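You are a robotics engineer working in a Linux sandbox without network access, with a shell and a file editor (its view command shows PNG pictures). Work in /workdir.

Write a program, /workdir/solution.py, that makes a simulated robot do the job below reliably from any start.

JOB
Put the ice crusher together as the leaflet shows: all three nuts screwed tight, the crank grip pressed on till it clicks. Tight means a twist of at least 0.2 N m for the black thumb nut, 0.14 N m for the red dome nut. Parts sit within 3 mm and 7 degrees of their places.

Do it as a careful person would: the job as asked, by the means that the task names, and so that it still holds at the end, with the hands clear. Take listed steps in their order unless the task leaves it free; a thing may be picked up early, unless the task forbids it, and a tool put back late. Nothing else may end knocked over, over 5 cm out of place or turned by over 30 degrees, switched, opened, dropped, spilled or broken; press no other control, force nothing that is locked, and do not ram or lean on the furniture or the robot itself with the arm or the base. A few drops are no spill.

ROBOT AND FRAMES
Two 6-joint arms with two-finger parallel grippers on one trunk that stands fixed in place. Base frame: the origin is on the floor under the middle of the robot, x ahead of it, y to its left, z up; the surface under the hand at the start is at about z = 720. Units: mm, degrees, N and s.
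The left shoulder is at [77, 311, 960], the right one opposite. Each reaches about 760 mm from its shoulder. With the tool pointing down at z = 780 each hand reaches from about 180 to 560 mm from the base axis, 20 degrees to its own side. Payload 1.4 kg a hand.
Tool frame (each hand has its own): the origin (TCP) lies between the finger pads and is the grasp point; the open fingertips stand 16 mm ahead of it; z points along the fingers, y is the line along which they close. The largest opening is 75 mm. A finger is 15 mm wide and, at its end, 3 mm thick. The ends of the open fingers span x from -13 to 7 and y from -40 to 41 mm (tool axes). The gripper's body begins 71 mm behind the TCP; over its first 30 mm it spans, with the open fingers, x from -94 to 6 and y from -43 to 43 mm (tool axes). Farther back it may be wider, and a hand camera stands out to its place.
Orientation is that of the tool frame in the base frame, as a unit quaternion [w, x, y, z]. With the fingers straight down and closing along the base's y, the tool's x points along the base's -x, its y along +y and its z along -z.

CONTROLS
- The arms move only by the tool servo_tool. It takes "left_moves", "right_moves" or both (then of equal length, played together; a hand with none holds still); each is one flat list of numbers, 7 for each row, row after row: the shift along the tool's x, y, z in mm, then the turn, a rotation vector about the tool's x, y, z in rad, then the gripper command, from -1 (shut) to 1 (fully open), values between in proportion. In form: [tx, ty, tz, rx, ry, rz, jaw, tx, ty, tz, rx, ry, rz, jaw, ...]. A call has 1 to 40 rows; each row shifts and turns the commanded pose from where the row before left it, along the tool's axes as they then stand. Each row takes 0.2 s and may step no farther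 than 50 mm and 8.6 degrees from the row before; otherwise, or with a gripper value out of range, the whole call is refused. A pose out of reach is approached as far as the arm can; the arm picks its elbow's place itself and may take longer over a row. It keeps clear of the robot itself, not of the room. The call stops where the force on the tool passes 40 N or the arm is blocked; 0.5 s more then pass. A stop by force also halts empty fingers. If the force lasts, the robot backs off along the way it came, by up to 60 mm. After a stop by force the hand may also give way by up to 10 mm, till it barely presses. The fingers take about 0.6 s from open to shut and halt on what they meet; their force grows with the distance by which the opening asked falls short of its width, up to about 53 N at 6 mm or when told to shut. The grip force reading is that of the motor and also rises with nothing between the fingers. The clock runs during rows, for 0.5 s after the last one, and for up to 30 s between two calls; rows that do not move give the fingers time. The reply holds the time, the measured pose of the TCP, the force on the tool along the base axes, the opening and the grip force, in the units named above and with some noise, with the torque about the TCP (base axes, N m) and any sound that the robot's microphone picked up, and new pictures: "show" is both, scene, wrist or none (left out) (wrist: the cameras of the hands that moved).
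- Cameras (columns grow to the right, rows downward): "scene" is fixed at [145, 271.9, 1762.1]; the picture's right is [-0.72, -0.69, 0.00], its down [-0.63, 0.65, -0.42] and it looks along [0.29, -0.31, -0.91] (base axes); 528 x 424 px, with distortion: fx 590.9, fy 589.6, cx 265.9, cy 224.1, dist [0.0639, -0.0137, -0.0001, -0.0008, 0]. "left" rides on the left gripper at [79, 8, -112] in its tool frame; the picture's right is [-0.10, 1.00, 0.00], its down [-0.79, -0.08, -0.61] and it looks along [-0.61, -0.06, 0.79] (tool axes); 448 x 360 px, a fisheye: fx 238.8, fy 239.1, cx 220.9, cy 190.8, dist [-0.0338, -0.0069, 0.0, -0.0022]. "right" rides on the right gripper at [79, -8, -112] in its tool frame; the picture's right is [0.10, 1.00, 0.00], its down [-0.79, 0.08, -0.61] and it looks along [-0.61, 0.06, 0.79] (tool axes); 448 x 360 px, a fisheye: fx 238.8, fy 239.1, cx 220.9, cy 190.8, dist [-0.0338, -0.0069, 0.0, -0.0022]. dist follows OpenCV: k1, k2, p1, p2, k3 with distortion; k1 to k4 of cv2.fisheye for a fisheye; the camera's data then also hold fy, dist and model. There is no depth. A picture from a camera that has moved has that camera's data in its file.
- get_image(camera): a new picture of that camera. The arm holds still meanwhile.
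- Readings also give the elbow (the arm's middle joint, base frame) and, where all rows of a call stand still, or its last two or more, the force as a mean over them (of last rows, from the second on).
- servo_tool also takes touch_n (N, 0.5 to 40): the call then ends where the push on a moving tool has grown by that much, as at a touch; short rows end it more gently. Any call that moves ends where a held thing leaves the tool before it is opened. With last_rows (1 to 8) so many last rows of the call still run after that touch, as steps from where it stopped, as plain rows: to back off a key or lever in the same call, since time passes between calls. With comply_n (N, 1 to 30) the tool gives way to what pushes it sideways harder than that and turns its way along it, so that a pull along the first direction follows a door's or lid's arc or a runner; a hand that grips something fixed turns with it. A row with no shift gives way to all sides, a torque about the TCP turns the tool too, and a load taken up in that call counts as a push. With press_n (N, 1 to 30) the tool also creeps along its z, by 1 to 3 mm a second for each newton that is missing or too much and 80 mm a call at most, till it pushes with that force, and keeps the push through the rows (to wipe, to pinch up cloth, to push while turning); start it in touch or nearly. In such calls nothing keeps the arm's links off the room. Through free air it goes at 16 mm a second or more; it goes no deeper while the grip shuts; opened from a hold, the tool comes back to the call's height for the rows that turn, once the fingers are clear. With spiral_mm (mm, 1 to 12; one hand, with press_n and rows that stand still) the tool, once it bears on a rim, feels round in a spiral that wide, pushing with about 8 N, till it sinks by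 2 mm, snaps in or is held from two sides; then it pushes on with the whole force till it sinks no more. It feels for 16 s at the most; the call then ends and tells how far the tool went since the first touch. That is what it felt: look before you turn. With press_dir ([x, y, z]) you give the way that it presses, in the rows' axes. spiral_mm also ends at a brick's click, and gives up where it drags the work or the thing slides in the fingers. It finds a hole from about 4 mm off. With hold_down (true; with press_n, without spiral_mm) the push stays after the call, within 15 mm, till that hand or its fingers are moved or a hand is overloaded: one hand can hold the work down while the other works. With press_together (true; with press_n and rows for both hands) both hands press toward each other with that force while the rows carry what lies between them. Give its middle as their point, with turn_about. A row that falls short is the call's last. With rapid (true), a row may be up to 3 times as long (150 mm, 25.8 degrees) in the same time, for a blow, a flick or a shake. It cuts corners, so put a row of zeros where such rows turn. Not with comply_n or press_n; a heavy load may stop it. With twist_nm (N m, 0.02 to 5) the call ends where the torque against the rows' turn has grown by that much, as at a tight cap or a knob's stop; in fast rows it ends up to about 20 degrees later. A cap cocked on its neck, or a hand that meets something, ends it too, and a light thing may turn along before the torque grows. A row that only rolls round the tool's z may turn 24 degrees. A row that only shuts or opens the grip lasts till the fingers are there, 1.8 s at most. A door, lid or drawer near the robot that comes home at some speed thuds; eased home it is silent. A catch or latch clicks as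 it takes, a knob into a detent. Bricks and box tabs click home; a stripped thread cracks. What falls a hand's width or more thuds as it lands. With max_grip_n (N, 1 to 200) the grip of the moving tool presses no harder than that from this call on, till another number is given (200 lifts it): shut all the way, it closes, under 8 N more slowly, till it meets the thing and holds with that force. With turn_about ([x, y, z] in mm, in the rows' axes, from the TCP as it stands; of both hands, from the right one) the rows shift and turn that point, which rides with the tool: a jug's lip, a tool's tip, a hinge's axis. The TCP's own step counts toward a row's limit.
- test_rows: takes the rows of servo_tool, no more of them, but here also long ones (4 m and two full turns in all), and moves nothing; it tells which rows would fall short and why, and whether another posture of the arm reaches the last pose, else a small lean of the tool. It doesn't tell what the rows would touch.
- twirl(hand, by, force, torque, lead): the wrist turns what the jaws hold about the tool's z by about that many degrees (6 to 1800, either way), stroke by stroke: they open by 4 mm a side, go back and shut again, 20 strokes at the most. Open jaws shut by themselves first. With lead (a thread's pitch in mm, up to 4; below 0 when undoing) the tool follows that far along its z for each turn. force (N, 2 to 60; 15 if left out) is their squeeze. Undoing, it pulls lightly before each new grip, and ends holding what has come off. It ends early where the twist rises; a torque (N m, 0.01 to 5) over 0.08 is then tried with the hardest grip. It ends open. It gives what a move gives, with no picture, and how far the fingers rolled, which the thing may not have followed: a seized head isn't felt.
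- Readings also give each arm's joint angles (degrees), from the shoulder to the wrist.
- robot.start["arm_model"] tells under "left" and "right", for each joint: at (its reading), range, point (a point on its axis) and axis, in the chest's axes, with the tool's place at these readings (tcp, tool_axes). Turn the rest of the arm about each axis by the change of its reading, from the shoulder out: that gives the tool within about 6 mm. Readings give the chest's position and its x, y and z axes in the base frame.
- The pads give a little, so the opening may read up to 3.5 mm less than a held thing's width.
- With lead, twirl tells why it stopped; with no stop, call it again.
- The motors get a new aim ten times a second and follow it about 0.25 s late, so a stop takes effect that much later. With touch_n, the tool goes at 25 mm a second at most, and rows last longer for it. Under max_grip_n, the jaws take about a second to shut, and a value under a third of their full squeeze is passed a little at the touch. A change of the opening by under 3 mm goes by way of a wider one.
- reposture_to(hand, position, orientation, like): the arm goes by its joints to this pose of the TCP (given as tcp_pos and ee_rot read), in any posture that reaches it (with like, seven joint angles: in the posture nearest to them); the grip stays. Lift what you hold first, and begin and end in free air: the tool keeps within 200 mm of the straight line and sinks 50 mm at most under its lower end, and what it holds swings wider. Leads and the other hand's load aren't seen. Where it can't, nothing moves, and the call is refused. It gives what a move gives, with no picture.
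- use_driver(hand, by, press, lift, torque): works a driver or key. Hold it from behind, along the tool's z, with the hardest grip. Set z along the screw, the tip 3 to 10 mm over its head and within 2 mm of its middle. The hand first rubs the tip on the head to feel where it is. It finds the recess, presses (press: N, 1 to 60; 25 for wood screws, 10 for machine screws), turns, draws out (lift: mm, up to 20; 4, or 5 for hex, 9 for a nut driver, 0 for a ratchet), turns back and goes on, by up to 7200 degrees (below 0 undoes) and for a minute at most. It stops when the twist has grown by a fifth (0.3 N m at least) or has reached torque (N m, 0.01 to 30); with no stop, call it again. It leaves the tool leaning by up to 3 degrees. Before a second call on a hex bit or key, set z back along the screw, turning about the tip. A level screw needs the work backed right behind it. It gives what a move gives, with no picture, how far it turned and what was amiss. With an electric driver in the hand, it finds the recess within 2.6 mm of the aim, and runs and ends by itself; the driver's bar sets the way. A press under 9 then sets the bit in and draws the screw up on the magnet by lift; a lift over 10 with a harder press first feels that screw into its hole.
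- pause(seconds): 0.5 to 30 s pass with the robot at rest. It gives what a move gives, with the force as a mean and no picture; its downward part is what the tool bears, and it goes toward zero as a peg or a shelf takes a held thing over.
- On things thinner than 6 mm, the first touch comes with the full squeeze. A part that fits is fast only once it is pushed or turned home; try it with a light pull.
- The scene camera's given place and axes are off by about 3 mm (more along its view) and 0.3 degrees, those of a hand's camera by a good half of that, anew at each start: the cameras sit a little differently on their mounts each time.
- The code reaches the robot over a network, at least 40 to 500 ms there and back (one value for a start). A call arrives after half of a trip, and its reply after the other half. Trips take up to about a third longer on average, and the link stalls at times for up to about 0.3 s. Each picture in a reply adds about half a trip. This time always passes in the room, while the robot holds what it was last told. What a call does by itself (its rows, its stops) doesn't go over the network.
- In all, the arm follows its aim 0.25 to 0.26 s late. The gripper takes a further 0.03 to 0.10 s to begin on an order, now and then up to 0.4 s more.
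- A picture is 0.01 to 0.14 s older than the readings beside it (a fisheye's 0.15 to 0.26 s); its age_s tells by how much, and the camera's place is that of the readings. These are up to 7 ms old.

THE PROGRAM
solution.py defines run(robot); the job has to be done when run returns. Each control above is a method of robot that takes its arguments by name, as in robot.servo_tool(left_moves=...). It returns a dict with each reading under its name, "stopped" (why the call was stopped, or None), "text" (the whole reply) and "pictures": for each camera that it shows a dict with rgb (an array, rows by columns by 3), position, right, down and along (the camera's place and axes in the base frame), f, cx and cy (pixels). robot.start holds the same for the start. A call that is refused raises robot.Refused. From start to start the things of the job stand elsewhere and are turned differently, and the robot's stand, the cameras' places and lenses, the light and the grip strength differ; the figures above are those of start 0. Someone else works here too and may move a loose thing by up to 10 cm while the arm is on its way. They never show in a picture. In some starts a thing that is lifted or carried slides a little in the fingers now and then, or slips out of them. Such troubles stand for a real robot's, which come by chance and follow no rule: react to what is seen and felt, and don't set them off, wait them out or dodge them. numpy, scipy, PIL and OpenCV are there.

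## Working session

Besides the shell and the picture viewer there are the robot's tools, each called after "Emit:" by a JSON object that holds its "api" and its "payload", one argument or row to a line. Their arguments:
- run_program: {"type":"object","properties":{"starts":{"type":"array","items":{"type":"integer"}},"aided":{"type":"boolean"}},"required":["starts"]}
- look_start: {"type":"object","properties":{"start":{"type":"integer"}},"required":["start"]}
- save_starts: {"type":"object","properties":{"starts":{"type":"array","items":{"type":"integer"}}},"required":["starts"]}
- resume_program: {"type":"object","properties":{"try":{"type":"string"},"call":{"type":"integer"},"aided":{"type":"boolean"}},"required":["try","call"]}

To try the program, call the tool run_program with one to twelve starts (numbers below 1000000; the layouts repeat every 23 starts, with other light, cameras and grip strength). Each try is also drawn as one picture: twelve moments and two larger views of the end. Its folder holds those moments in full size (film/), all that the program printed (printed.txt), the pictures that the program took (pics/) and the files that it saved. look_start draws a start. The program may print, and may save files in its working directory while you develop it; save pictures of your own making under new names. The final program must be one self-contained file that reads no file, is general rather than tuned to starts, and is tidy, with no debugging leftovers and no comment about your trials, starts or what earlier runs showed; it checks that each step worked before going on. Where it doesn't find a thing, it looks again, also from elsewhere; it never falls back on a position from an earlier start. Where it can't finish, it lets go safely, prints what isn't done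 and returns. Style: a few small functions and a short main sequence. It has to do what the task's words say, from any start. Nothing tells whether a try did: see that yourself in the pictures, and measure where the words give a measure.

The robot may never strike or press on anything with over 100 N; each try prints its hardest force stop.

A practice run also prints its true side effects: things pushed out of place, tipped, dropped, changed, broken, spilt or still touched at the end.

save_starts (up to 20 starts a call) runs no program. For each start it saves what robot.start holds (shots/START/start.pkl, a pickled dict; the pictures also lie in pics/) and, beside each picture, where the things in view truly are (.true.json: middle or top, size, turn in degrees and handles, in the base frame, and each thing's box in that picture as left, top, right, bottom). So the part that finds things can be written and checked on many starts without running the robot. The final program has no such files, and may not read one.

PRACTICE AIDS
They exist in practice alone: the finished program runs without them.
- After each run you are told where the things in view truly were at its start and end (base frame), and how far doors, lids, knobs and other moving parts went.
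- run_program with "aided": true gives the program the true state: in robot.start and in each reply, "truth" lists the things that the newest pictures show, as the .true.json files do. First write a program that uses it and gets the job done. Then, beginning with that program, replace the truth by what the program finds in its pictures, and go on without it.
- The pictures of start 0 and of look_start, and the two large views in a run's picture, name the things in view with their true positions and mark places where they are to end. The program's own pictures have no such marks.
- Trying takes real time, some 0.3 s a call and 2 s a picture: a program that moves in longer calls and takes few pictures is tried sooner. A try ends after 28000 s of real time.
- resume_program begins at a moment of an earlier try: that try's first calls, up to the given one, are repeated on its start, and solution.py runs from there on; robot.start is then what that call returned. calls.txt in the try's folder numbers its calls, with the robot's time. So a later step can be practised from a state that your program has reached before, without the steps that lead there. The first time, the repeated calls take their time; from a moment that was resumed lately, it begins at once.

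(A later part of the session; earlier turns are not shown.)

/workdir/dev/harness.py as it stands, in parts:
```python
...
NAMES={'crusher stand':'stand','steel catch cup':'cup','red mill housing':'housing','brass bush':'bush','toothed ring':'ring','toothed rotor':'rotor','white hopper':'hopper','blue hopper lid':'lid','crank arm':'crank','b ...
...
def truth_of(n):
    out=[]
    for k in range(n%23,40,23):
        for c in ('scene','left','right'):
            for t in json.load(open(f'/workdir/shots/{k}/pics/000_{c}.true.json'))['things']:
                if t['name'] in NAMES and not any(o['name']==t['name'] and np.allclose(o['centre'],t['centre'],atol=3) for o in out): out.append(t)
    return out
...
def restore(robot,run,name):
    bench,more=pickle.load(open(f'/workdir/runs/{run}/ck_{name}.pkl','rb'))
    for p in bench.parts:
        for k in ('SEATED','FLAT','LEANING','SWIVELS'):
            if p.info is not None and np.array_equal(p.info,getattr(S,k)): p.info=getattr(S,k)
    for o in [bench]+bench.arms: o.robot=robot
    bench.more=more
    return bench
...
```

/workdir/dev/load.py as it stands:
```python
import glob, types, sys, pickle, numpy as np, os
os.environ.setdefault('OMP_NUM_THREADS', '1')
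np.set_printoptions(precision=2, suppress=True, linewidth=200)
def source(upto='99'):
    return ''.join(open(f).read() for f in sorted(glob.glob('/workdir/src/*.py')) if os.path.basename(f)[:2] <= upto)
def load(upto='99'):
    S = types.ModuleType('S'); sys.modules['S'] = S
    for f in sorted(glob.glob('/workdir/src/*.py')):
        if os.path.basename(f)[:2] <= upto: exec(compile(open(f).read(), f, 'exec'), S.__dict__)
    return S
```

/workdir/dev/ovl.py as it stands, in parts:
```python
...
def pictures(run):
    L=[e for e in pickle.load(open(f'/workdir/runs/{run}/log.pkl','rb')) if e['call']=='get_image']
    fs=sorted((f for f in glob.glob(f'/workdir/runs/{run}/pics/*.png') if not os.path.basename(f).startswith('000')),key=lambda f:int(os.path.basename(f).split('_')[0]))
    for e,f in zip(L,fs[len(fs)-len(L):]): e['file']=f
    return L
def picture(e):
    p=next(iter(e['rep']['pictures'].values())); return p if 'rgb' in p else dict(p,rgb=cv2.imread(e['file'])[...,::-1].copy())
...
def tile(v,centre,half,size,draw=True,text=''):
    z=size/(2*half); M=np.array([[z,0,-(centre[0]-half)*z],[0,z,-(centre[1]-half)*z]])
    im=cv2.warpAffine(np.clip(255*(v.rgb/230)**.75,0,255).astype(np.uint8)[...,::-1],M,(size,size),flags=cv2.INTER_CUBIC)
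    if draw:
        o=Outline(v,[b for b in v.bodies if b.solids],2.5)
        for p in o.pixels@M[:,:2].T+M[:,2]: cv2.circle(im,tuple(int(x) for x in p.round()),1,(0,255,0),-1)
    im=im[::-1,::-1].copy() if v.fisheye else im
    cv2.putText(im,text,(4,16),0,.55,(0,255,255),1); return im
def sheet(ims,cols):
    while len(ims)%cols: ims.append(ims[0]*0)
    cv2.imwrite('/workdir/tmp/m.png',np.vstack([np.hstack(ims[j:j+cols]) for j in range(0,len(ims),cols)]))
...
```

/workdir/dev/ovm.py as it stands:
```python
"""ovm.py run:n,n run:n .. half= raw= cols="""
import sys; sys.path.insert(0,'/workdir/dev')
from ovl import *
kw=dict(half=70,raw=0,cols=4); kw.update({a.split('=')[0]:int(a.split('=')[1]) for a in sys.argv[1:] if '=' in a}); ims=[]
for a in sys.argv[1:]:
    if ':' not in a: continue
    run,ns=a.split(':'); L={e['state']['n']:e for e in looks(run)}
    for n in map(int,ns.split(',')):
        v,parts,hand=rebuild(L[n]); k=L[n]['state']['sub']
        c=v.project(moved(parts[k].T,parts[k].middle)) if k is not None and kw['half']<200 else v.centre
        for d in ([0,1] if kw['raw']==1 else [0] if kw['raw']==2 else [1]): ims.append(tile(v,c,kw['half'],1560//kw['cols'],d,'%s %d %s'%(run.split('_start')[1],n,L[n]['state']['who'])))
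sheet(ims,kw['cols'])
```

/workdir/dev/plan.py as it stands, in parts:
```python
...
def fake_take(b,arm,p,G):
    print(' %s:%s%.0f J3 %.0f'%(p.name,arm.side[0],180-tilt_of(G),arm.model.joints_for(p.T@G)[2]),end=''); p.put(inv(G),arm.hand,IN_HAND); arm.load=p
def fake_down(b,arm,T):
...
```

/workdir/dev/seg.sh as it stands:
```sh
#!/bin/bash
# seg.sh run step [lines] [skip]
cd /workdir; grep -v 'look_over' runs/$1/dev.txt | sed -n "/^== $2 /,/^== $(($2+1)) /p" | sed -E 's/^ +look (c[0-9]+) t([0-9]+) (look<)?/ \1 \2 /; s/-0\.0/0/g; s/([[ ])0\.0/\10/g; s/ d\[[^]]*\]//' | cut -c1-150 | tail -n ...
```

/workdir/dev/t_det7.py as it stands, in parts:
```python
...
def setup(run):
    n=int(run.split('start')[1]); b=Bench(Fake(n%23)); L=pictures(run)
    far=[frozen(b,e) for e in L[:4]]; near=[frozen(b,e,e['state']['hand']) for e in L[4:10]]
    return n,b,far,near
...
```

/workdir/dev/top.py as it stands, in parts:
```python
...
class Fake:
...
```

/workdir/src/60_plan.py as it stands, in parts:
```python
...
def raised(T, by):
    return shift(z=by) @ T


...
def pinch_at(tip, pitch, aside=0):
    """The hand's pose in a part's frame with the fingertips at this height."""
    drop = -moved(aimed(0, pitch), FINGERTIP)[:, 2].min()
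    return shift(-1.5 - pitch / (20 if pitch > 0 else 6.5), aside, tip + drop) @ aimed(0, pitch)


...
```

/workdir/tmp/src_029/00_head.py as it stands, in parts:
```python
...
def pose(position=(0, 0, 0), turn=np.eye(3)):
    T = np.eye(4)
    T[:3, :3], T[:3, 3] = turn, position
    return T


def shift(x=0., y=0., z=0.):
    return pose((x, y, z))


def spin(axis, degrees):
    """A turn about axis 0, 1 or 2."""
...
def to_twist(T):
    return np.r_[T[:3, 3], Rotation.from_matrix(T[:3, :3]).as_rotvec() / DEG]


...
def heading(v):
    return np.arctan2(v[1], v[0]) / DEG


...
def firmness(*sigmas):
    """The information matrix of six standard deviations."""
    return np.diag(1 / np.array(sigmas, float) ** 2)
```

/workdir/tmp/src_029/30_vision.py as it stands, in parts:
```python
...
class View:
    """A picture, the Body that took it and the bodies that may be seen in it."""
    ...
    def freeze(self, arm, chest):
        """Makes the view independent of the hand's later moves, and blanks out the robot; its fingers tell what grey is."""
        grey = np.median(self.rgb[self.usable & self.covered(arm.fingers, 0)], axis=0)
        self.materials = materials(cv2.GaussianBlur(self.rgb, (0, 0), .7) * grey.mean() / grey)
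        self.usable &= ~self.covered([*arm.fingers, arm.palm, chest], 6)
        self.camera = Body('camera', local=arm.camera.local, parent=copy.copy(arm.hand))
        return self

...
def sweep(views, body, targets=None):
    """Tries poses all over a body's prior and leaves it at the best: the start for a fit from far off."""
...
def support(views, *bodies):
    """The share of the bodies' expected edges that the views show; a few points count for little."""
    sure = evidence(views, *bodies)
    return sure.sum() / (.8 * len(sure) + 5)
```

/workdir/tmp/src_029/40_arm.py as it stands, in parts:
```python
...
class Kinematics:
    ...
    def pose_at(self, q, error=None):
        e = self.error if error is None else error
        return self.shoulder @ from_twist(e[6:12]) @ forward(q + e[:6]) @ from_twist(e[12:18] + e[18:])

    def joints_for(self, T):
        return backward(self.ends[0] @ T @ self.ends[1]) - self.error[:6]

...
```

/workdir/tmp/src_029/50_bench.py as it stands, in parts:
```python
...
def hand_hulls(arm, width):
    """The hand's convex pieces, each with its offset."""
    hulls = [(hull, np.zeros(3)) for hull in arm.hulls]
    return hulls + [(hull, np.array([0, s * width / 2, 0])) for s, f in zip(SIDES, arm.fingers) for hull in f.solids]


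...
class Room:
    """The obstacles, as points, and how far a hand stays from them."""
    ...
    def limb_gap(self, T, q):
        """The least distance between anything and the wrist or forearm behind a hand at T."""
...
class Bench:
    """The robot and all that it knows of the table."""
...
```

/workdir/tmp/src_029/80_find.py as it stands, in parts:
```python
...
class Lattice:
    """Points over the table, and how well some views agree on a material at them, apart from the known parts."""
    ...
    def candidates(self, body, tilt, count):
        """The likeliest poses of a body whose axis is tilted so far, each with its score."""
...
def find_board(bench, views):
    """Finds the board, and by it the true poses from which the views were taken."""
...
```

```bash
cd /workdir; cat > tmp/a.py <<'E'
import pickle,sys
sys.path.insert(0,'dev')
from harness import *
for run,ns in (('029_start11',[*range(73,80),*range(131,137),*range(147,154)]),('029_start15',range(203,213))):
  L=pickle.load(open(f'runs/{run}/log.pkl','rb'))
  for e in L:
    if e['n'] in ns and e['call']!='get_image':
        r=e['rep']; s='left' if run.endswith('15') or e['n']<100 else 'right'
        if run.endswith('15'): s='left' if r['left_width']<70 else 'right'
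        t=[(x['centre'],x['yaw'],x['tilt']) for x in r.get('truth') or [] if x['name']=='crusher stand']
        print(e['n'],e['call'][:5],'t%.0f'%r['time_s'],r[s+'_tcp_pos'],'F',r[s+'_contact_force'],'w',r[s+'_width'],np.round(r[s+'_joint angles']),t,r['stopped'] or '')
E
python3 tmp/a.py
```

```text
73 servo t176 [582.3, 89.8, 820.3] F [-0.2, 0.1, 2.1] w 44.4 [22. 53.  0. 68. 27. 92.  5.] [([582.0, 14.0, 803.0], -90.0, 0)] 
74 servo t177 [579.1, 90.3, 816.4] F [-5.3, 2.7, 1.5] w 44.4 [22. 53.  0. 68. 28. 92.  5.] [([582.0, 14.0, 803.0], -90.0, 0)] 
75 servo t179 [579.7, 89.7, 817.5] F [0.2, -0.5, 0.5] w 44.4 [22. 53.  0. 68. 27. 92.  5.] [([582.0, 14.0, 803.0], -90.0, 0)] 
76 servo t180 [580.7, 90.4, 817.6] F [5.2, -1.9, 1.4] w 17.5 [22. 53.  0. 68. 27. 92.  4.] [([582.0, 14.0, 803.0], -90.0, 0)] 
77 servo t186 [534.7, 94.3, 818.9] F [11.7, -1.2, -3.6] w 17.6 [22. 41.  0. 91. 13. 84. -9.] [([558.0, 23.0, 803.0], -75.0, 0)] 
78 servo t187 [526.6, 90.9, 818.0] F [6.9, -2.7, -2.0] w 33.8 [ 23.  40.   0.  92.  14.  84. -12.] [([558.0, 23.0, 803.0], -75.0, 0)] 
79 servo t189 [528.2, 90.8, 847.2] F [0.6, 0.0, -4.7] w 33.8 [ 23.  38.   0.  89.  19.  84. -12.] [([558.0, 23.0, 803.0], -75.0, 0)] 
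131 servo t290 [577.0, -50.0, 820.1] F [0.2, 0.5, 2.6] w 44.0 [ 23.  49.   0.  79.  11.  76. -16.] [([558.0, 23.0, 803.0], -75.0, 0)] 
132 servo t291 [576.1, -49.9, 815.3] F [-5.6, -1.4, 1.4] w 44.0 [ 23.  50.   0.  79.  11.  76. -16.] [([558.0, 23.0, 803.0], -75.0, 0)] 
133 servo t292 [576.8, -50.4, 815.2] F [-3.5, -1.2, 2.7] w 17.4 [ 23.  50.   0.  79.  11.  76. -16.] [([558.0, 23.0, 803.0], -75.0, 0)] 
134 servo t296 [541.7, -54.9, 819.5] F [10.3, -5.3, 1.5] w 18.0 [29. 42.  0. 93.  3. 97.  4.] [([542.0, 13.0, 804.0], -87.0, 1)] 
135 servo t297 [537.2, -50.0, 817.9] F [7.4, -4.7, -0.3] w 34.8 [30. 42.  0. 94.  2. 98.  3.] [([541.0, 12.0, 803.0], -88.0, 0)] 
136 servo t299 [537.7, -53.8, 839.8] F [1.1, -1.1, -3.8] w 34.5 [30. 40.  0. 92.  8. 99.  3.] [([541.0, 12.0, 803.0], -88.0, 0)] 
147 servo t327 [542.2, -61.8, 819.3] F [-0.5, 0.6, 3.3] w 44.5 [26. 48.  0. 76. 25. 88. -5.] [([541.0, 12.0, 803.0], -88.0, 0)] 
148 servo t328 [541.3, -61.4, 817.3] F [-3.3, -0.7, 2.3] w 44.5 [26. 48.  0. 77. 25. 87. -5.] [([541.0, 12.0, 803.0], -88.0, 0)] 
149 servo t329 [542.0, -63.0, 818.1] F [-1.8, -0.5, 0.0] w 44.5 [26. 48.  0. 76. 25. 88. -5.] [([541.0, 12.0, 803.0], -88.0, 0)] 
150 servo t331 [542.9, -64.0, 817.8] F [-2.4, -0.4, 0.4] w 17.5 [26. 48.  0. 76. 25. 88. -5.] [([541.0, 12.0, 803.0], -88.0, 0)] 
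151 servo t335 [547.5, -43.9, 829.1] F [-3.2, -15.8, 4.7] w 18.1 [30. 51.  0. 68. 31. 99.  4.] [([544.0, 21.0, 809.0], -85.0, 4)] 
152 servo t336 [540.2, -41.4, 818.6] F [2.5, -9.4, 3.5] w 34.9 [ 31.  52.   0.  68.  31. 101.   4.] [([542.0, 20.0, 803.0], -87.0, 0)] 
153 servo t338 [539.3, -46.6, 839.5] F [2.0, -1.9, -4.2] w 34.3 [ 31.  51.   0.  65.  37. 102.   4.] [([542.0, 20.0, 803.0], -87.0, 0)] 
203 servo t412 [493.7, 50.7, 821.3] F [-0.5, 0.3, -3.6] w 33.6 [ 29.  34.   0. 108.  -5.  87.  -3.] [([580.0, 24.0, 803.0], 160.0, 0)] 
205 servo t414 [493.6, 50.4, 821.5] F [0.0, 0.0, -3.4] w 47.6 [ 29.  34.   0. 108.  -5.  87.  -3.] [([580.0, 24.0, 803.0], 160.0, 0)] 
206 servo t416 [493.4, 52.7, 869.7] F [-0.5, 0.4, -3.8] w 47.6 [ 29.  28.   0. 104.   4.  87.  -3.] [([580.0, 24.0, 803.0], 160.0, 0)] 
207 repos t416 [492.9, 52.3, 869.5] F [-1.9, 0.6, -0.7] w 47.6 [ 29.  28.   0. 104.   4.  87.  -3.] [([580.0, 24.0, 803.0], 160.0, 0)] 
208 repos t417 [493.0, 52.3, 869.5] F [-2.3, 0.4, 0.3] w 47.6 [ 29.  28.   0. 104.   4.  87.  -3.] [([580.0, 24.0, 803.0], 160.0, 0)] 
209 servo t423 [254.1, 474.1, 993.0] F [1.5, -0.4, 1.4] w 47.6 [-40.  10.   0.  91.  82.  92.  -2.] [([580.0, 24.0, 803.0], 160.0, 0)] 
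210 repos t423 [254.5, 474.3, 993.0] F [-0.6, -0.5, -1.5] w 47.6 [-40.  10.   0.  91.  82.  92.  -2.] [([580.0, 24.0, 803.0], 160.0, 0)] 
211 servo t427 [254.5, 474.4, 993.1] F [-0.1, -0.7, -0.7] w 47.6 [-40.  10.   0.  91.  82.  92.  -2.] [([580.0, 24.0, 803.0], 160.0, 0)] 
212 repos t428 [254.5, 474.4, 993.2] F [-0.4, -1.1, -0.8] w 47.6 [-40.  10.   0.  91.  82.  92.  -2.] [([580.0, 24.0, 803.0], 160.0, 0)] 
```

```bash
cd /workdir; cat > tmp/a.py <<'E'
import pickle,sys
sys.path.insert(0,'dev')
from harness import *
for k in range(40):
    out=[]
    for c in ('scene','left','right'):
        for t in json.load(open(f'/workdir/shots/{k}/pics/000_{c}.true.json'))['things']:
            if t['name'] in NAMES:
                x,y,z=t['centre']; r=np.hypot(x-60,abs(y)-300)
                s='%s (%d,%d,%d) r%d'%(NAMES[t['name']],x,y,z,r)
                if r>640 and s not in out: out.append(s)
    if out: print(k,out)
E
python3 tmp/a.py; grep -n "== 6" -A12 runs/029_start11/dev.txt | cut -c1-160; tail -22 dev/plan.py; sed -n 1,40p dev/top.py
```

```text
11 ['bush (722,97,726) r692', 'nut (730,51,728) r714']
13 ['rotor (674,-95,769) r647']
15 ['nut (705,-251,728) r646']
19 ['stand (644,1,801) r656']
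34 ['bush (722,97,726) r692', 'nut (730,51,728) r714']
36 ['rotor (674,-95,769) r647']
38 ['nut (705,-251,728) r646']
148:== 6 nut c362 t774 cpu 112
149-Setback: no hand can take the nut.
150-  look c367 t788 glance r stand sup 0.33 d[-0.5 1.1 0.0 -0.0 -0.0 0.2] err[-2.3 -1.5 -0.5] tilt 0/0
151-  look c372 t801 glance l nut sup 0.74 d[0.5 -1.2 -0.0 0.0 0.0 -0.0] err[-2.2 -3.6 -0.5] tilt 0/0
152-Setback: no hand can take the nut.
153-  look c381 t823 glance r stand sup 0.34 d[-0.3 -0.1 0.0 -0.0 -0.0 0.0] err[-2.4 -1.3 -0.5] tilt 0/0
154-  look c386 t835 glance l nut sup 0.74 d[-0.4 -0.1 -0.0 -0.0 0.0 -0.0] err[-2.4 -3.2 -0.5] tilt 0/0
155-Setback: no hand can take the nut.
156-  look c395 t858 glance r stand sup 0.33 d[-0.1 0.0 0.0 -0.0 -0.0 0.0] err[-2.4 -1.3 -0.5] tilt 0/0
157-  look c400 t870 glance l nut sup 0.74 d[0.0 0.1 -0.0 -0.0 0.0 -0.0] err[-2.4 -3.2 -0.5] tilt 0/0
158-Setback: no hand can take the nut.
159-  look c409 t892 glance r stand sup 0.33 d[0.2 -0.1 0.0 -0.0 -0.0 -0.0] err[-2.5 -1.5 -0.5] tilt 0/0
160-  look c414 t904 glance l nut sup 0.73 d[0.3 0.0 -0.0 -0.0 0.0 -0.0] err[-2.4 -3.5 -0.5] tilt 0/0
    b=bench_of(n); t0=time.process_time(); print('==',n,end='')
    for p in b.parts:
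        if p.name not in WINGED: p.put(pose(p.T[:3,3],b.board.T[:3,:3]),None,FLAT)
    for t in truth_of(n):
        if t['tilt']>45:
            p=min(b.parts,key=lambda p:np.linalg.norm(p.T[:2,3]-t['centre'][:2])); b.lay(p,shift(*t['centre'])@spin(2,spin_ or {4:177,14:-66}.get(n,0))@spin(1,t['tilt'])@shift(z=-7.5))
    for name,x in STEPS:
        seat=Body('seat',local=shift(x,0,KINDS[name].seat),parent=b.part(KINDS[name].base))
        p=min((p for p in b.parts if p.name==name and p.parent is None),key=lambda p:np.linalg.norm(p.T-seat.T))
        try:
            if name=='cup': S.prepare(b)
            turns=(0,180) if name in('housing','hopper','crank') else TURNS
            arm,goal=S.fetch(b,p,[pose(seat.T[:3,3],b.part('stand').T[:3,:3])@spin(2,a) for a in turns])
            print('/%.0f'%arm.model.joints_for(raised(goal,KINDS[name].entry)@inv(p.local))[2],end=''); arm.load=None
            seat.local=seat.local@spin(2,heading((inv(seat.T)@goal)[:2,0]))
        except Setback as e: print(' !!',e,end='')
        p.put(seat.local,seat.parent,SEATED)
        if name in TIGHT:
            s=choose_strokes(b,p,shift(*seat.T[:3,3])); print(' (%s%.0f %.0f)'%(s[0].side[0],180-tilt_of(s[1]),s[2]-s[3]) if s else ' !!NOSTROKE',end='')
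    print(' cpu %.0f'%(time.process_time()-t0))
if __name__=='__main__':
    for n in sys.argv[1:]: go(int(n))
import sys; sys.path.insert(0,'/workdir/dev')
from harness import *
class Fake:
    class Refused(Exception): pass
    def __init__(s,n): s.start=pickle.load(open(f'/workdir/shots/{n}/start.pkl','rb')); s.n=0
def bench_of(n):
    b=Bench(Fake(n)); from_truth(b,n); return b
def top(b,text='',s=.62):
    im=np.full((500,500,3),235,np.uint8); P=lambda p: np.int32(np.c_[250-(p[:,1]-b.board.T[1,3]*.8)*s,500-(p[:,0]-20)*s])
    cv2.fillPoly(im,[cv2.convexHull(P(moved(b.board.T,b.board.skin)))],(190,180,170))
    for p in b.furniture+b.parts:
        for so in p.solids:
            cv2.fillPoly(im,[cv2.convexHull(P(moved(p.T,so.skin(4))))],LOOKS[so.look][0][::-1])
    for p in b.parts: cv2.putText(im,p.name,tuple(P(p.T[None,:3,3])[0]+[8,-8]),0,.4,(0,0,0),1)
    for y in (-300,300):
        for r in (520,600,680): cv2.circle(im,tuple(P(np.array([[60,y]]))[0]),int(r*s),(0,150,0),1)
    cv2.putText(im,str(text),(4,16),0,.6,(0,0,200),2); return im
if __name__=='__main__':
    viz.sheet([top(bench_of(int(n)),n) for n in sys.argv[1:]],3)
```

```bash
cd /workdir; sed -i 's/p.put(inv(G),arm.hand,IN_HAND)/p.put(inv(G),arm.hand,FLAT)/' dev/plan.py; python3 dev/plan.py 11; cat > tmp/a.py <<'E'
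import sys; sys.path.insert(0,'dev')
from top import *
b=restore(None,'029_start11',6)
print(b.robot, b.board.T[:3,3], heading(b.board.T[:2,0]))
p=max([p for p in b.parts if p.name=='nut'],key=lambda p:p.T[0,3]); print(p.T[:3,3])
arm=b.arms[0]; print(arm.model.error.round(1))
print({k:v['range'] if isinstance(v,dict) and 'range' in v else '' for k,v in enumerate(pickle.load(open('shots/11/start.pkl','rb'))['arm_model']['left'].get('joints',[]))})
room=Room(b,p); yaw=heading(p.T[:3,3]-arm.model.shoulder[:3,3])
for pitch in (52,55,58):
  for tip,back in ((2.5,0),(7,0),(7,6),(9,6)):
    T=shift(*p.T[:3,3])@spin(2,yaw)@shift(-back)@pinch_at(tip,pitch)
    q=arm.model.joints_for(T); print(pitch,tip,back,q.round(),'short %.1f'%np.linalg.norm((arm.model.pose_at(q)-T)[:3,3]),'gap %.1f %.1f'%(room.gap(hand_hulls(arm,38),T,12),room.limb_gap(T,q)), arm.model.joints_for(raised(T,45)).round()[2])
E
python3 tmp/a.py
```

```text
== 11 rotor:r42 J3 96 DOWN [401 40 729] tilt 0 DRAG [492 14] -110 ('left', 30, array([-22.,  54.,  65.,  31.,   4.,  -6.]), array([-24.,  42.,  88.,  20.,  -6.,  10.]))
 cup:l30 J3 107/84 housing:l30 J3 66/66 bush:l52 J3 35/99 ring:r52 J3 68/103 rotor:r42 J3 114/69 hopper:r42 J3 84/85 nut:l30 J3 109/80 (l15 65) !! no hand can take the nut (r15 150) lid:l42 J3 79/87 crank:r42 J3 99/80 dome:r42 J3 147/78 (l42 110) grip:l42 J3 114/84 cpu 52
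None [517.85  12.58 720.  ] -90.68573140194815
[729.05  47.82 720.  ]
[-0.5  0.5 -0.1  1.1  1.3 -1.5  4.4  1.4  0.   0.3 -0.3 -0.2  0.9  0.9 -1.5 -0.1  0.3 -0.2 -0.1  1.  -0.5 -0.1  0.  -0.2]
{}
52 2.5 0 [-20.  94.  14.  18.  -1.   1.] short 11.6 gap -9.3 8.9 14.0
52 7 0 [-20.  94.  14.  19.  -1.   1.] short 11.3 gap -6.7 9.9 14.0
52 7 6 [-20.  94.  14.  19.  -1.   1.] short 5.3 gap -6.7 9.0 14.0
52 9 6 [-20.  93.  14.  19.  -1.   1.] short 5.1 gap -4.7 9.5 14.0
55 2.5 0 [-20.  95.  14.  14.  -1.   1.] short 3.0 gap -6.3 4.4 14.0
55 7 0 [-20.  95.  14.  15.  -1.   1.] short 2.6 gap -8.2 7.2 14.0
55 7 6 [-20.  88.  27.   8.  -1.   1.] short 0.0 gap -8.3 5.0 31.0
55 9 6 [-20.  88.  27.   8.  -1.   1.] short 0.0 gap -10.2 6.3 31.0
58 2.5 0 [-20.  89.  30.   2.  -1.   1.] short 0.0 gap -11.2 -7.1 34.0
58 7 0 [-20.  88.  30.   2.  -1.   1.] short 0.0 gap -8.7 -3.7 35.0
58 7 6 [-20.  84.  38.  -2.  -1.   1.] short 0.0 gap -8.8 -5.9 41.0
58 9 6 [-20.  84.  38.  -2.  -1.   1.] short 0.0 gap -6.8 -4.4 41.0
```

```bash
cd /workdir; dev/seg.sh 029_start14 6 26; python3 - <<'E'
import pickle
L=pickle.load(open('/workdir/runs/029_start14/log.pkl','rb'))
for e in L[240:262]:
    r=e['rep']; t=[(x['centre'],x['yaw'],x['tilt']) for x in r.get('truth') or [] if x['name']=='black thumb nut' and x['tilt']>20]
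    print(e['n'],e['call'][:5],r.get('left_tcp_pos'),r.get('left_width'),r.get('right_tcp_pos'),r.get('right_width'),t,r.get('stopped'))
E
```

```text
== 6 nut c240 t530 cpu 80
 take nut c240 t530 right pitch 139 at [590.3 -28.9 732.2] q [ 20.  64.  71.   3.  41. -38.]
 c243 540 glance r nut sup 0.28 err[5.1 -8.8 0] tilt 90/89
 c245 542 glance r nut sup 0.35 err[4.7 -9.0 0.4] tilt 90/95
Setback: the fingers missed the nut.
 c256 565 glance l stand sup 0.57 err[2.9 -5.2 -0.4] tilt 0/0
 c261 577 glance r nut sup 0.32 err[-0.5 -9.9 1.6] tilt 90/95
 take nut c261 t577 right pitch 144 at [592.4 -31.8 733.7] q [ 23.  59.  85. -16.  27. -19.]
 c264 588 glance r nut sup 0.18 err[-0.8 -9.1 1.3] tilt 90/96
 c267 592 glance r nut sup 00 err[-0.6 -8.8 1.2] tilt 90/96
Setback: the nut is not where it should be.
 c276 610 glance l stand sup 0.57 err[2.9 -5.4 -0.5] tilt 0/0
 c281 622 glance r nut sup 0.33 err[0.1 -9.9 1.1] tilt 90/97
 take nut c281 t622 right pitch 139 at [592.6 -32.0 734.1] q [ 22.  66.  61.  17.  32. -38.]
 c284 631 glance r nut sup 0.24 err[5.2 -10.4 1.0] tilt 90/97
 c287 635 glance r nut sup 0.31 err[5.9 -10.7 0.5] tilt 90/100
Setback: the fingers missed the nut.
 c298 657 glance l stand sup 0.55 err[3.0 -5.2 -0.5] tilt 0/0
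 c303 669 glance r nut sup 0.32 err[-2.0 -10.5 2.6] tilt 90/100
 take nut c303 t669 right pitch 142 at [600.0 -35.1 734.7] q [ 22.  67.  60.  16.  31. -36.]
 c306 677 glance r nut sup 0.31 err[5.1 -11.8 1.3] tilt 90/104
 c309 681 glance r nut sup 0.30 err[5.4 -11.8 0.8] tilt 90/107
Setback: the fingers missed the nut.
 c323 707 glance l stand sup 0.56 err[2.8 -5.5 -0.5] tilt 0/0
 c328 719 glance r nut sup 0.39 err[2.8 -13.0 2.2] tilt 90/106
 take nut c328 t719 right pitch 145 at [607.5 -37.1 735.9] q [ 24.  64.  69.   4.  19. -18.]
241 servo [237.1, 458.2, 998.0] 34.0 [583.4, -10.7, 801.7] 51.2 [([589.0, -13.0, 732.0], -85.0, 90)] None
242 repos [237.1, 458.2, 998.0] 34.0 [583.7, -10.9, 802.7] 51.2 [([589.0, -13.0, 732.0], -85.0, 90)] None
243 get_i None None None None [([589.0, -13.0, 732.0], -85.0, 90)] None
244 servo [237.1, 458.2, 998.0] 34.0 [587.8, -11.8, 776.9] 51.2 [([589.0, -13.0, 732.0], -85.0, 90)] None
245 get_i None None None None [([589.0, -13.0, 732.0], -85.0, 90)] None
246 servo [237.1, 458.2, 998.0] 34.0 [586.5, -10.7, 759.6] 51.2 [([589.0, -13.0, 732.0], -85.0, 90)] None
247 servo [237.1, 458.2, 998.0] 34.0 [588.0, -10.0, 761.5] 14.6 [([594.0, -15.0, 733.0], -126.0, 84)] None
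248 repos [237.1, 458.2, 998.0] 34.0 [587.9, -10.0, 761.4] 14.6 [([594.0, -14.0, 733.0], -126.0, 84)] None
249 servo [237.1, 458.2, 998.0] 34.0 [587.9, -10.0, 761.3] 28.4 [([595.0, -16.0, 733.0], -104.0, 90)] None
250 servo [237.1, 458.2, 998.0] 34.0 [585.9, -11.4, 807.5] 28.4 [([595.0, -15.0, 732.0], -105.0, 90)] None
251 repos [237.1, 458.2, 998.0] 34.0 [586.0, -11.8, 806.2] 28.4 [([595.0, -15.0, 732.0], -105.0, 90)] None
252 servo [237.1, 458.2, 998.0] 34.0 [253.0, -480.6, 1003.8] 28.4 [([595.0, -15.0, 732.0], -105.0, 90)] None
253 repos [237.1, 458.2, 998.0] 34.0 [253.8, -480.0, 1003.5] 28.4 [([595.0, -15.0, 732.0], -105.0, 90)] None
254 servo [393.6, 78.5, 921.8] 34.0 [253.9, -480.0, 1003.5] 28.4 [([595.0, -15.0, 732.0], -105.0, 90)] None
255 repos [393.9, 79.0, 921.8] 34.0 [253.9, -480.1, 1003.5] 28.4 [([595.0, -15.0, 732.0], -105.0, 90)] None
256 get_i None None None None [([595.0, -15.0, 732.0], -105.0, 90)] None
257 servo [237.3, 461.5, 1001.2] 34.0 [253.9, -480.0, 1003.6] 28.4 [([595.0, -15.0, 732.0], -105.0, 90)] None
258 repos [237.8, 461.6, 1001.0] 34.0 [253.9, -480.1, 1003.6] 28.4 [([595.0, -15.0, 732.0], -105.0, 90)] None
259 servo [237.5, 461.9, 1001.1] 34.0 [499.8, -49.3, 959.0] 28.4 [([595.0, -15.0, 732.0], -105.0, 90)] None
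260 repos [237.6, 461.9, 1001.1] 34.0 [500.1, -49.1, 959.8] 28.4 [([595.0, -15.0, 732.0], -105.0, 90)] None
261 get_i None None None None [([595.0, -15.0, 732.0], -105.0, 90)] None
262 servo [237.6, 462.0, 1001.1] 34.0 [585.6, -17.0, 802.6] 38.5 [([595.0, -15.0, 732.0], -105.0, 90)] None
```

```bash
cd /workdir; python3 dev/ovm.py 029_start14:243,245,261,264 half=40 raw=1 cols=4
```

```text
(no output)
```

View /workdir/tmp/m.png

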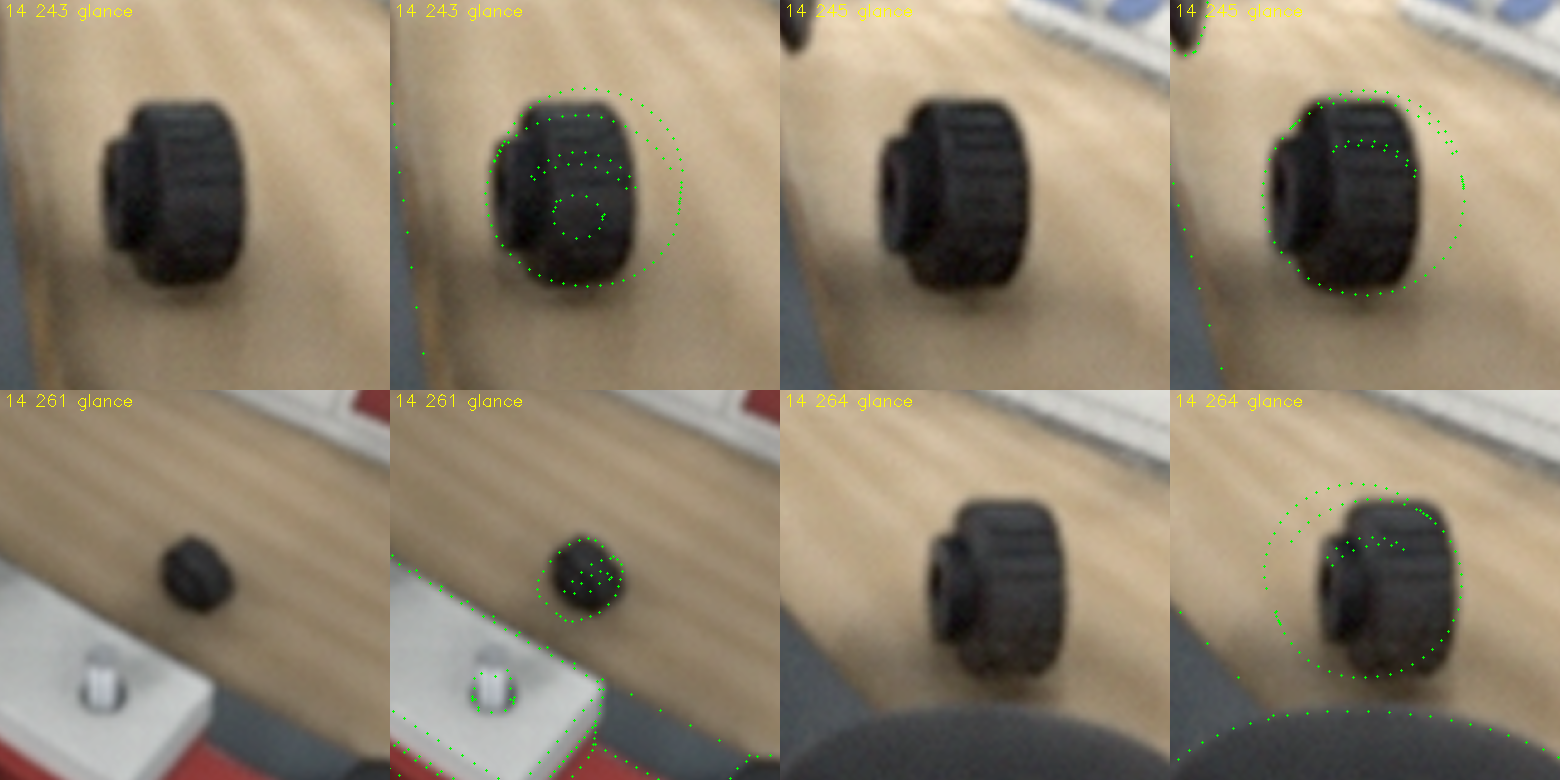

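```bash
cd /workdir; cat dev/t_det7.py; cat dev/ovl.py; head -30 runs/029_start15/dev.txt | cut -c1-140; ls runs/029_start15/pics | head -24 | tr '\n' ' '
```

```text
import sys; sys.path.insert(0,'/workdir/dev')
from t_det import *
def setup(run):
    n=int(run.split('start')[1]); b=Bench(Fake(n%23)); L=pictures(run)
    far=[frozen(b,e) for e in L[:4]]; near=[frozen(b,e,e['state']['hand']) for e in L[4:10]]
    return n,b,far,near
if __name__=='__main__':
    n,b,far,near=setup(sys.argv[1]); find_board(b,far); V=far+near
    for p in b.parts: p.put(b.board.T)
    for name in EASIEST_FIRST[:5]:
        p=b.part(name); detect(b,V,p); print(name,[(round(f.support,2),round(f.score,2),f.T[:3,3].round().tolist(),round(tilt_of(f.T))) for f in sorted(b.results,key=lambda f:-f.support)[:4]])
    ims=[]
    for v in V:
        c=v.project(np.array([[618,175,726.]]))[0]; ims.append(tile(v,c,40,300,False))
    sheet(ims,5)
"""ovl.py run n1,n2,.. [half=70] [raw=1] [cols=3]: the recorded state drawn over the pictures, zoomed on the subject"""
import sys,pickle; sys.path.insert(0,'/workdir/dev')
from harness import *
def pictures(run):
    L=[e for e in pickle.load(open(f'/workdir/runs/{run}/log.pkl','rb')) if e['call']=='get_image']
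    fs=sorted((f for f in glob.glob(f'/workdir/runs/{run}/pics/*.png') if not os.path.basename(f).startswith('000')),key=lambda f:int(os.path.basename(f).split('_')[0]))
    for e,f in zip(L,fs[len(fs)-len(L):]): e['file']=f
    return L
def picture(e):
    p=next(iter(e['rep']['pictures'].values())); return p if 'rgb' in p else dict(p,rgb=cv2.imread(e['file'])[...,::-1].copy())
def looks(run): return [e for e in pictures(run) if 'state' in e]
def rebuild(e):
    s=e['state']; pic=picture(e); hand=Body('hand',local=s['hand']); cam=Body('camera',local=inv(s['hand'])@s['cam'],parent=hand)
    parts=[Body(n,SHAPES[n],T) for n,T,h in s['parts']]; fing=[Body('finger',finger(k),shift(y=k*s['width']/2),hand,gap=30) for k in SIDES]
    return View(pic,cam,[Body('board',SHAPES['board'],s['board'],gap=50)]+parts+fing),parts,hand
def tile(v,centre,half,size,draw=True,text=''):
    z=size/(2*half); M=np.array([[z,0,-(centre[0]-half)*z],[0,z,-(centre[1]-half)*z]])
    im=cv2.warpAffine(np.clip(255*(v.rgb/230)**.75,0,255).astype(np.uint8)[...,::-1],M,(size,size),flags=cv2.INTER_CUBIC)
    if draw:
        o=Outline(v,[b for b in v.bodies if b.solids],2.5)
        for p in o.pixels@M[:,:2].T+M[:,2]: cv2.circle(im,tuple(int(x) for x in p.round()),1,(0,255,0),-1)
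    im=im[::-1,::-1].copy() if v.fisheye else im
    cv2.putText(im,text,(4,16),0,.55,(0,255,255),1); return im
def sheet(ims,cols):
    while len(ims)%cols: ims.append(ims[0]*0)
    cv2.imwrite('/workdir/tmp/m.png',np.vstack([np.hstack(ims[j:j+cols]) for j in range(0,len(ims),cols)]))
if __name__=='__main__':
    kw=dict(half=70,raw=0,cols=3); kw.update({a.split('=')[0]:int(a.split('=')[1]) for a in sys.argv[3:]})
    L={e['state']['n']:e for e in looks(sys.argv[1])}; ims=[]
    for n in map(int,sys.argv[2].split(',')):
        v,parts,hand=rebuild(L[n]); k=L[n]['state']['sub']
        c=v.project(moved(parts[k].T,parts[k].middle)) if k is not None and kw['half']<200 else v.centre
        for d in ([0,1] if kw['raw']==1 else [0] if kw['raw']==2 else [1]): ims.append(tile(v,c,kw['half'],1500//kw['cols'],d,'%d %s'%(n,L[n]['state']['who'])))
    sheet(ims,kw['cols'])
 detect stand False c16 t26 [522.1 -22.9 720.0] tilt 0 best 0.19
  look c19 t34 look_over r
  look c22 t38 look_over r
  look c25 t41 look_over r
  look c30 t49 look_over l
  look c33 t52 look_over l
  look c36 t56 look_over l
 detect housing False c36 t56 [522.1 -22.9 720.0] tilt 0 best 0.23
 detect lid False c36 t56 [522.1 -22.9 720.0] tilt 0 best 0.20
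 detect bush False c36 t56 [522.1 -22.9 720.0] tilt 0 best 0.23
 detect nut False c36 t56 [522.1 -22.9 720.0] tilt 0 best 0.24
 detect crank False c36 t56 [522.1 -22.9 720.0] tilt 0 best 0.17
 detect rotor False c36 t56 [522.1 -22.9 720.0] tilt 0 best 0.21
 search housing c36 t56
  look c41 t96 look_over r
  look c46 t106 look_over l
  look c49 t110 look_over l
 detect housing True c49 t110 [568.7 236.5 729.0] tilt 0 best 0.46
 search lid c49 t110
  look c54 t123 look_over r
  look c57 t126 look_over r
  look c62 t136 look_over l
 detect lid True c62 t136 [450.3 -166.5 729.0] tilt 0 best 0.55
 search bush c62 t136
  look c67 t147 look_over r
  look c70 t150 look_over r
  look c75 t161 look_over l
 detect bush True c75 t161 [349.2 211.3 720.0] tilt 0 best 0.50
  look c78 t166 look_over l
 detect dome False c78 t166 [492.9 245.7 749.0] tilt 180 best 0.19
000_left.json 000_left.png 000_right.json 000_right.png 000_scene.json 000_scene.png 006_left.json 006_left.png 010_left.json 010_left.png 016_right.json 016_right.png 020_right.json 020_right.png 024_right.json 024_right.png 027_right.json 027_right.png 031_right.json 031_right.png 037_left.json 037_left.png 040_left.json 040_left.png 
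```

```bash
cd /workdir; sed -n 1,25p dev/t_det.py | cut -c1-260; cat > tmp/a.py <<'E'
import sys; sys.path.insert(0,'/workdir/dev')
from t_det7 import *
n,b,far,near=setup('029_start15'); find_board(b,far)
t=[t for t in truth_of(15) if 'board' in t['name']][0]; print(t['centre'],t['yaw'],b.board.T[:3,3],heading(b.board.T[:2,0]),support(far,b.board),[round(support([v],b.board),2) for v in far])
for v in far: print(to_twist(inv(v.camera.parent.belief)@v.camera.parent.local))
sheet([tile(v,v.centre,224,780) for v in far],2)
E
python3 tmp/a.py; python3 -c "
import cv2; im=cv2.imread('/workdir/tmp/m.png'); cv2.imwrite('/workdir/tmp/m.png',cv2.resize(im,(1300,1300),interpolation=cv2.INTER_AREA))"
```

```text
import sys; sys.path.insert(0,'/workdir/dev')
from ovl import *
from top import Fake
def frozen(b,e,hand=None):
    s=e['shot']; arm=b.arms[s['side']=='right']; arm.hand.put(s['hand'] if hand is None else hand,None,s['info']); arm.camera.local=s['mount']
    for k,f in zip(SIDES,arm.fingers): f.local=shift(y=k*s['width']/2)
    return View(picture(e),arm.camera,[]).freeze(arm,b.chest)
def setup(n):
    b=Bench(Fake(n)); L=pictures('025_start%d'%n)
    return b,[frozen(b,e) for e in L[:4]],[frozen(b,e,e['state']['hand']) for e in L[4:10]]
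if __name__=='__main__':
    n=int(sys.argv[1]); b,far,near=setup(n); T=truth_of(n)
    t=next(t for t in T if NAMES[t['name']]=='board')
    b.board.put(shift(430,-100,720)@spin(2,-90)); t0=time.time()
    lat=Lattice(b,far,(650,380),8); print(time.time()-t0)
    c=lat.candidates(b.board,0,2); print(time.time()-t0,[(round(s,2),P[:3,3],round(heading(P[:2,0]))) for s,P in c],t['centre'],t['yaw'])
    im0=np.uint8(255*lat.sure[1][...,[0,1,2]].clip(0,1)).transpose(1,0,2)[::-1]
    b.board.put(shift(*t['centre'][:2],720)@spin(2,t['yaw']),None,FLAT); t0=time.time()
    lat=Lattice(b,near); print(time.time()-t0)
    pal=np.array([(30,30,30),(0,40,60),(0,0,255),(255,0,0),(0,220,220),(255,255,255),(255,0,255),(0,255,0)])
    ims=[cv2.resize(np.uint8((lat.sure[k]@pal).clip(0,255)).transpose(1,0,2)[::-1],(675,360),interpolation=0) for k in (0,2,4,7,10)]+[cv2.resize(im0,(675,360))]
    sheet(ims,2)
    for p in b.parts:
        t0=time.time(); c=lat.candidates(p,0,4)
        ts=[t for t in T if NAMES[t['name']]==p.name]
[522.0, 14.0, 724.0] -90.0 [518.29  12.2  720.  ] -90.72728548244649 0.46835971965455137 [np.float64(0.43), np.float64(0.48), np.float64(0.44), np.float64(0.48)]
[-2.32  2.96  1.98  0.67 -1.35  2.2 ]
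[-2.04 -6.07 -2.52 -0.43 -0.63  1.26]
[-0.71  1.85  2.25  0.18 -1.59 -1.62]
[-2.17  1.3  -0.67  0.55 -1.73 -1.34]
```

View /workdir/tmp/m.png

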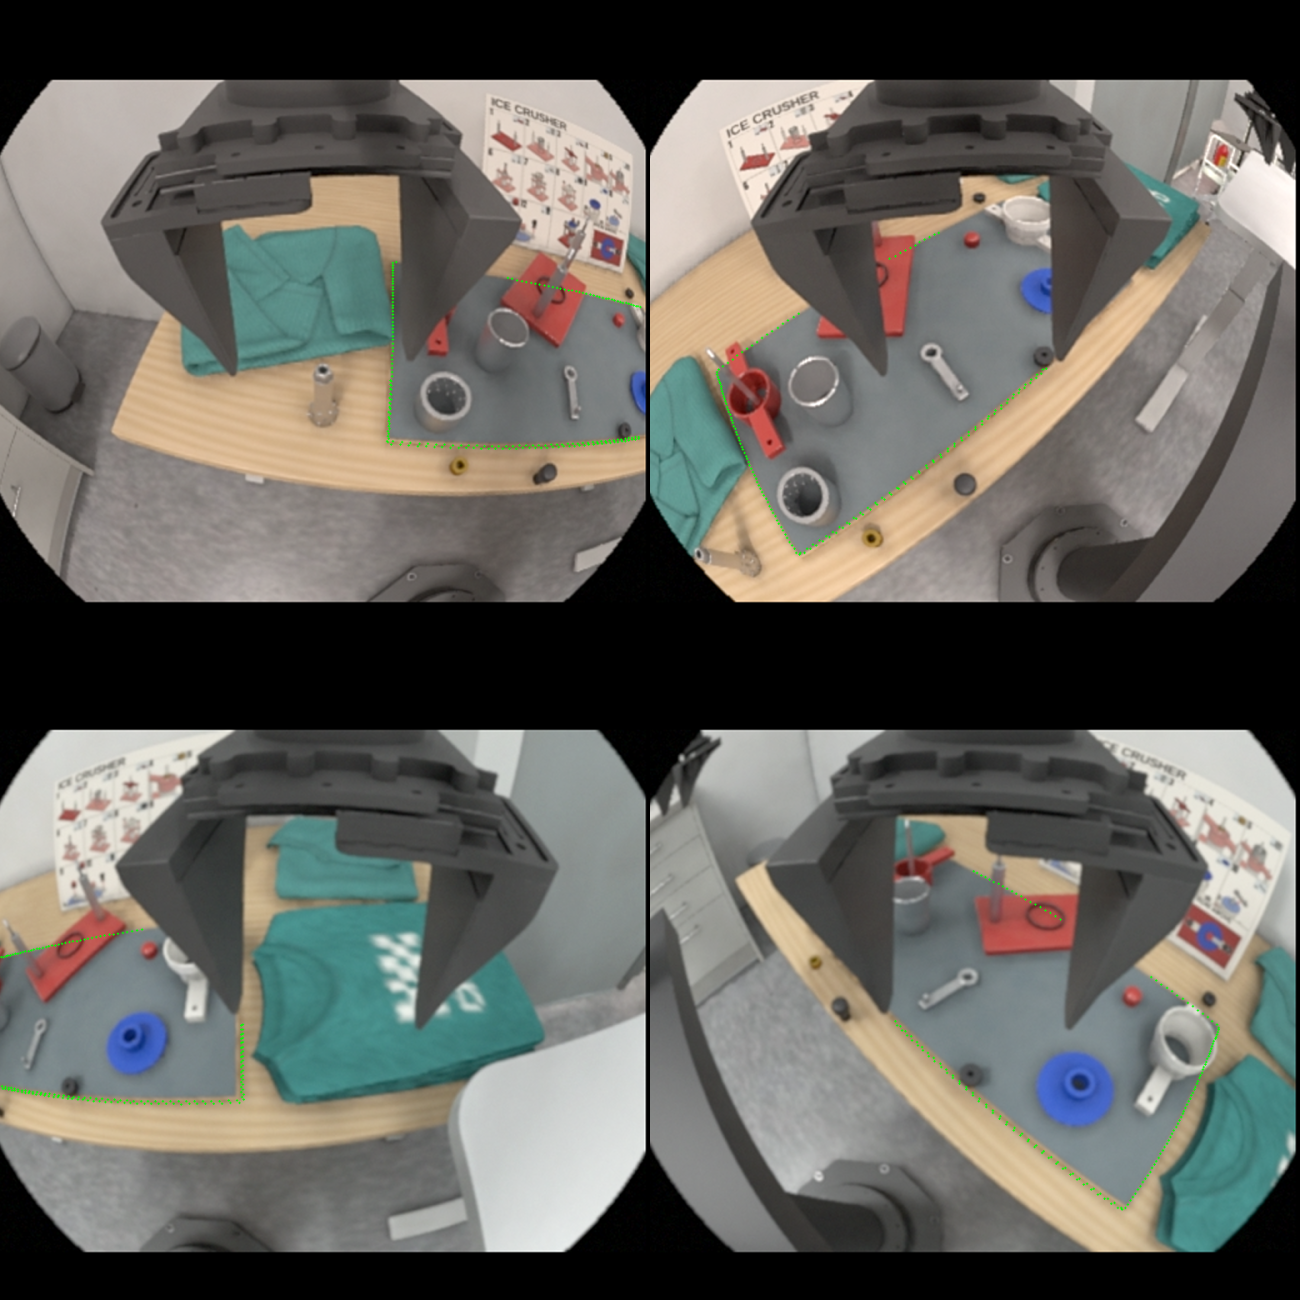

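```bash
cd /workdir; cat > dev/t_board.py <<'E'
import sys; sys.path.insert(0,'/workdir/dev')
from t_det7 import *
import inspect
def far_of(run):
    n=int(run.split('start')[1]); b=Bench(Fake(n%23)); L=pictures(run); far=[]
    for e in L[:4]:
        s=e['shot']; arm=b.arms[s['side']=='right']; arm.hand.put(s['hand'],None,s['info'])
        if arm.camera.belief is arm.camera.local or e in (L[0],L[2]): arm.camera.put(s['mount'],arm.hand,arm.camera.info)
        for k,f in zip(SIDES,arm.fingers): f.local=shift(y=k*s['width']/2)
        view=View(picture(e),arm.camera,[*arm.fingers,arm.palm]); sweep([view], arm.camera, arm.fingers); fit([view], [arm.camera], arm.fingers, (6, 4, 2))
        far.append(view.freeze(arm,b.chest))
    return n,b,far
def boards(bench,views,t):
    bench.board.put(shift(430, 0, TABLE) @ spin(2, -90))
    T = Lattice(bench, views, (750, 380), 8).candidates(bench.board, 0, 1)[0][1]
    T = pose((*T[:2, 3], TABLE), T[:3, :3]) @ spin(2, 180 * (T[:2, 1] @ T[:2, 3] < 0))
    free, results = [bench.board] + [view.camera.parent for view in views], []
    print('coarse',(T[:2,3]-t['centre'][:2]).round(),end=' ')
    for along in (0, -35, 35, -70, 70):
        bench.board.put(T @ shift(along), None, firmness(40, 40, .05, .05, .05, 8))
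        for view, hand in zip(views, free[1:]):
            view.bodies, hand.local = [bench.board], hand.belief
        for reaches in ((12, 8, 5), (8, 5, 3, 2)):
            for view, hand in zip(views, free[1:]):
                sweep([view], hand)
            fit(views, free, None, reaches)
        chi=sum((d:=to_twist(inv(h.belief)@h.local))@h.info@d for h in free[1:])
        print('| %.0f %.0f s%.2f x%.0f'%(*(bench.board.T[:2,3]-t['centre'][:2]),support(views,bench.board),chi),end=' ')
    print()
if __name__=='__main__':
  for run in sys.argv[1:]:
    n,b,far=far_of(run); t=[t for t in truth_of(n) if 'board' in t['name']][0]; print(run,end=' '); boards(b,far,t)
E
(python3 dev/t_board.py 029_start15 029_start13 029_start14 029_start0 029_start2 029_start6 > tmp/p1.txt &  python3 dev/t_board.py 029_start7 029_start9 029_start10 029_start11 029_start12 029_start16 > tmp/p2.txt; wait); cat tmp/p1.txt tmp/p2.txt; ls runs | tr '\n' ' ' | cut -c1-1500
```

```text
029_start15 coarse [-8.  0.] | -3 -1 s0.46 x6 | -6 24 s0.42 x11 | 0 -37 s0.46 x28 | 4 77 s0.37 x17 | -5 -51 s0.43 x11 
029_start13 coarse [-14.   2.] | 0 4 s0.55 x23 | 0 17 s0.45 x36 | 6 -22 s0.45 x51 | -4 62 s0.39 x27 | 6 -50 s0.43 x68 
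029_start14 coarse [-4.  0.] | 2 -3 s0.66 x15 | 2 -3 s0.66 x15 | -1 -32 s0.60 x39 | 0 62 s0.50 x18 | 4 -60 s0.52 x24 
029_start0 coarse [4. 0.] | 0 -1 s0.64 x8 | 3 29 s0.53 x19 | -0 -18 s0.59 x33 | 1 64 s0.45 x8 | 6 -65 s0.44 x11 
029_start2 coarse [-4.  0.] | 2 -2 s0.65 x10 | 6 8 s0.61 x25 | 2 -3 s0.65 x10 | -8 82 s0.44 x15 | 2 -63 s0.48 x12 
029_start6 coarse [11. -6.] | -4 1 s0.66 x10 | 41 39 s0.51 x16 | -10 -5 s0.64 x12 | 60 49 s0.50 x31 | -14 -33 s0.56 x32 
029_start7 coarse [-5.  3.] | -6 0 s0.64 x10 | 3 18 s0.58 x22 | -15 -23 s0.52 x18 | 56 57 s0.47 x15 | -26 -49 s0.51 x34 
029_start9 coarse [12.  2.] | 1 0 s0.64 x8 | 1 1 s0.64 x8 | 10 -10 s0.54 x22 | 7 63 s0.45 x5 | 0 -55 s0.45 x26 
029_start10 coarse [-20.  -0.] | 2 -1 s0.56 x11 | -1 17 s0.47 x25 | -6 -23 s0.53 x33 | -8 75 s0.42 x26 | -5 -49 s0.45 x37 
029_start11 coarse [  0. -16.] | -4 -3 s0.56 x5 | -4 -1 s0.56 x5 | -4 -32 s0.52 x25 | -3 57 s0.42 x5 | 2 -77 s0.43 x22 
029_start12 coarse [-12.  -6.] | 2 1 s0.61 x5 | 2 1 s0.61 x5 | 1 -35 s0.51 x30 | 2 64 s0.43 x7 | -4 -74 s0.45 x28 
029_start16 coarse [-4.  8.] | 3 -2 s0.59 x4 | -0 33 s0.45 x20 | 2 -17 s0.55 x16 | 5 62 s0.43 x7 | 2 -59 s0.45 x12 
003_start0 004_start0 005_start0 006_start0 006_start1 007_start0 008_start0 009_start0 010_start0 011_start0 012_start23 013_start23 014_start23 015_start23 016_start23 017_start23 018_start23 019_start23 020_start23 021_start23 022_start23 023_start23 024_start23 025_start11 025_start14 025_start16 025_start17 025_start19 025_start22 025_start25 025_start38 025_start4 025_start5 025_start6 025_start8 026_start23 027_start23 028_start23 028_start24 028_start26 028_start27 028_start28 028_start31 029_start0 029_start10 029_start11 029_start12 029_start13 029_start14 029_start15 029_start16 029_start2 029_start6 029_start7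 029_start9 030_start12 
```

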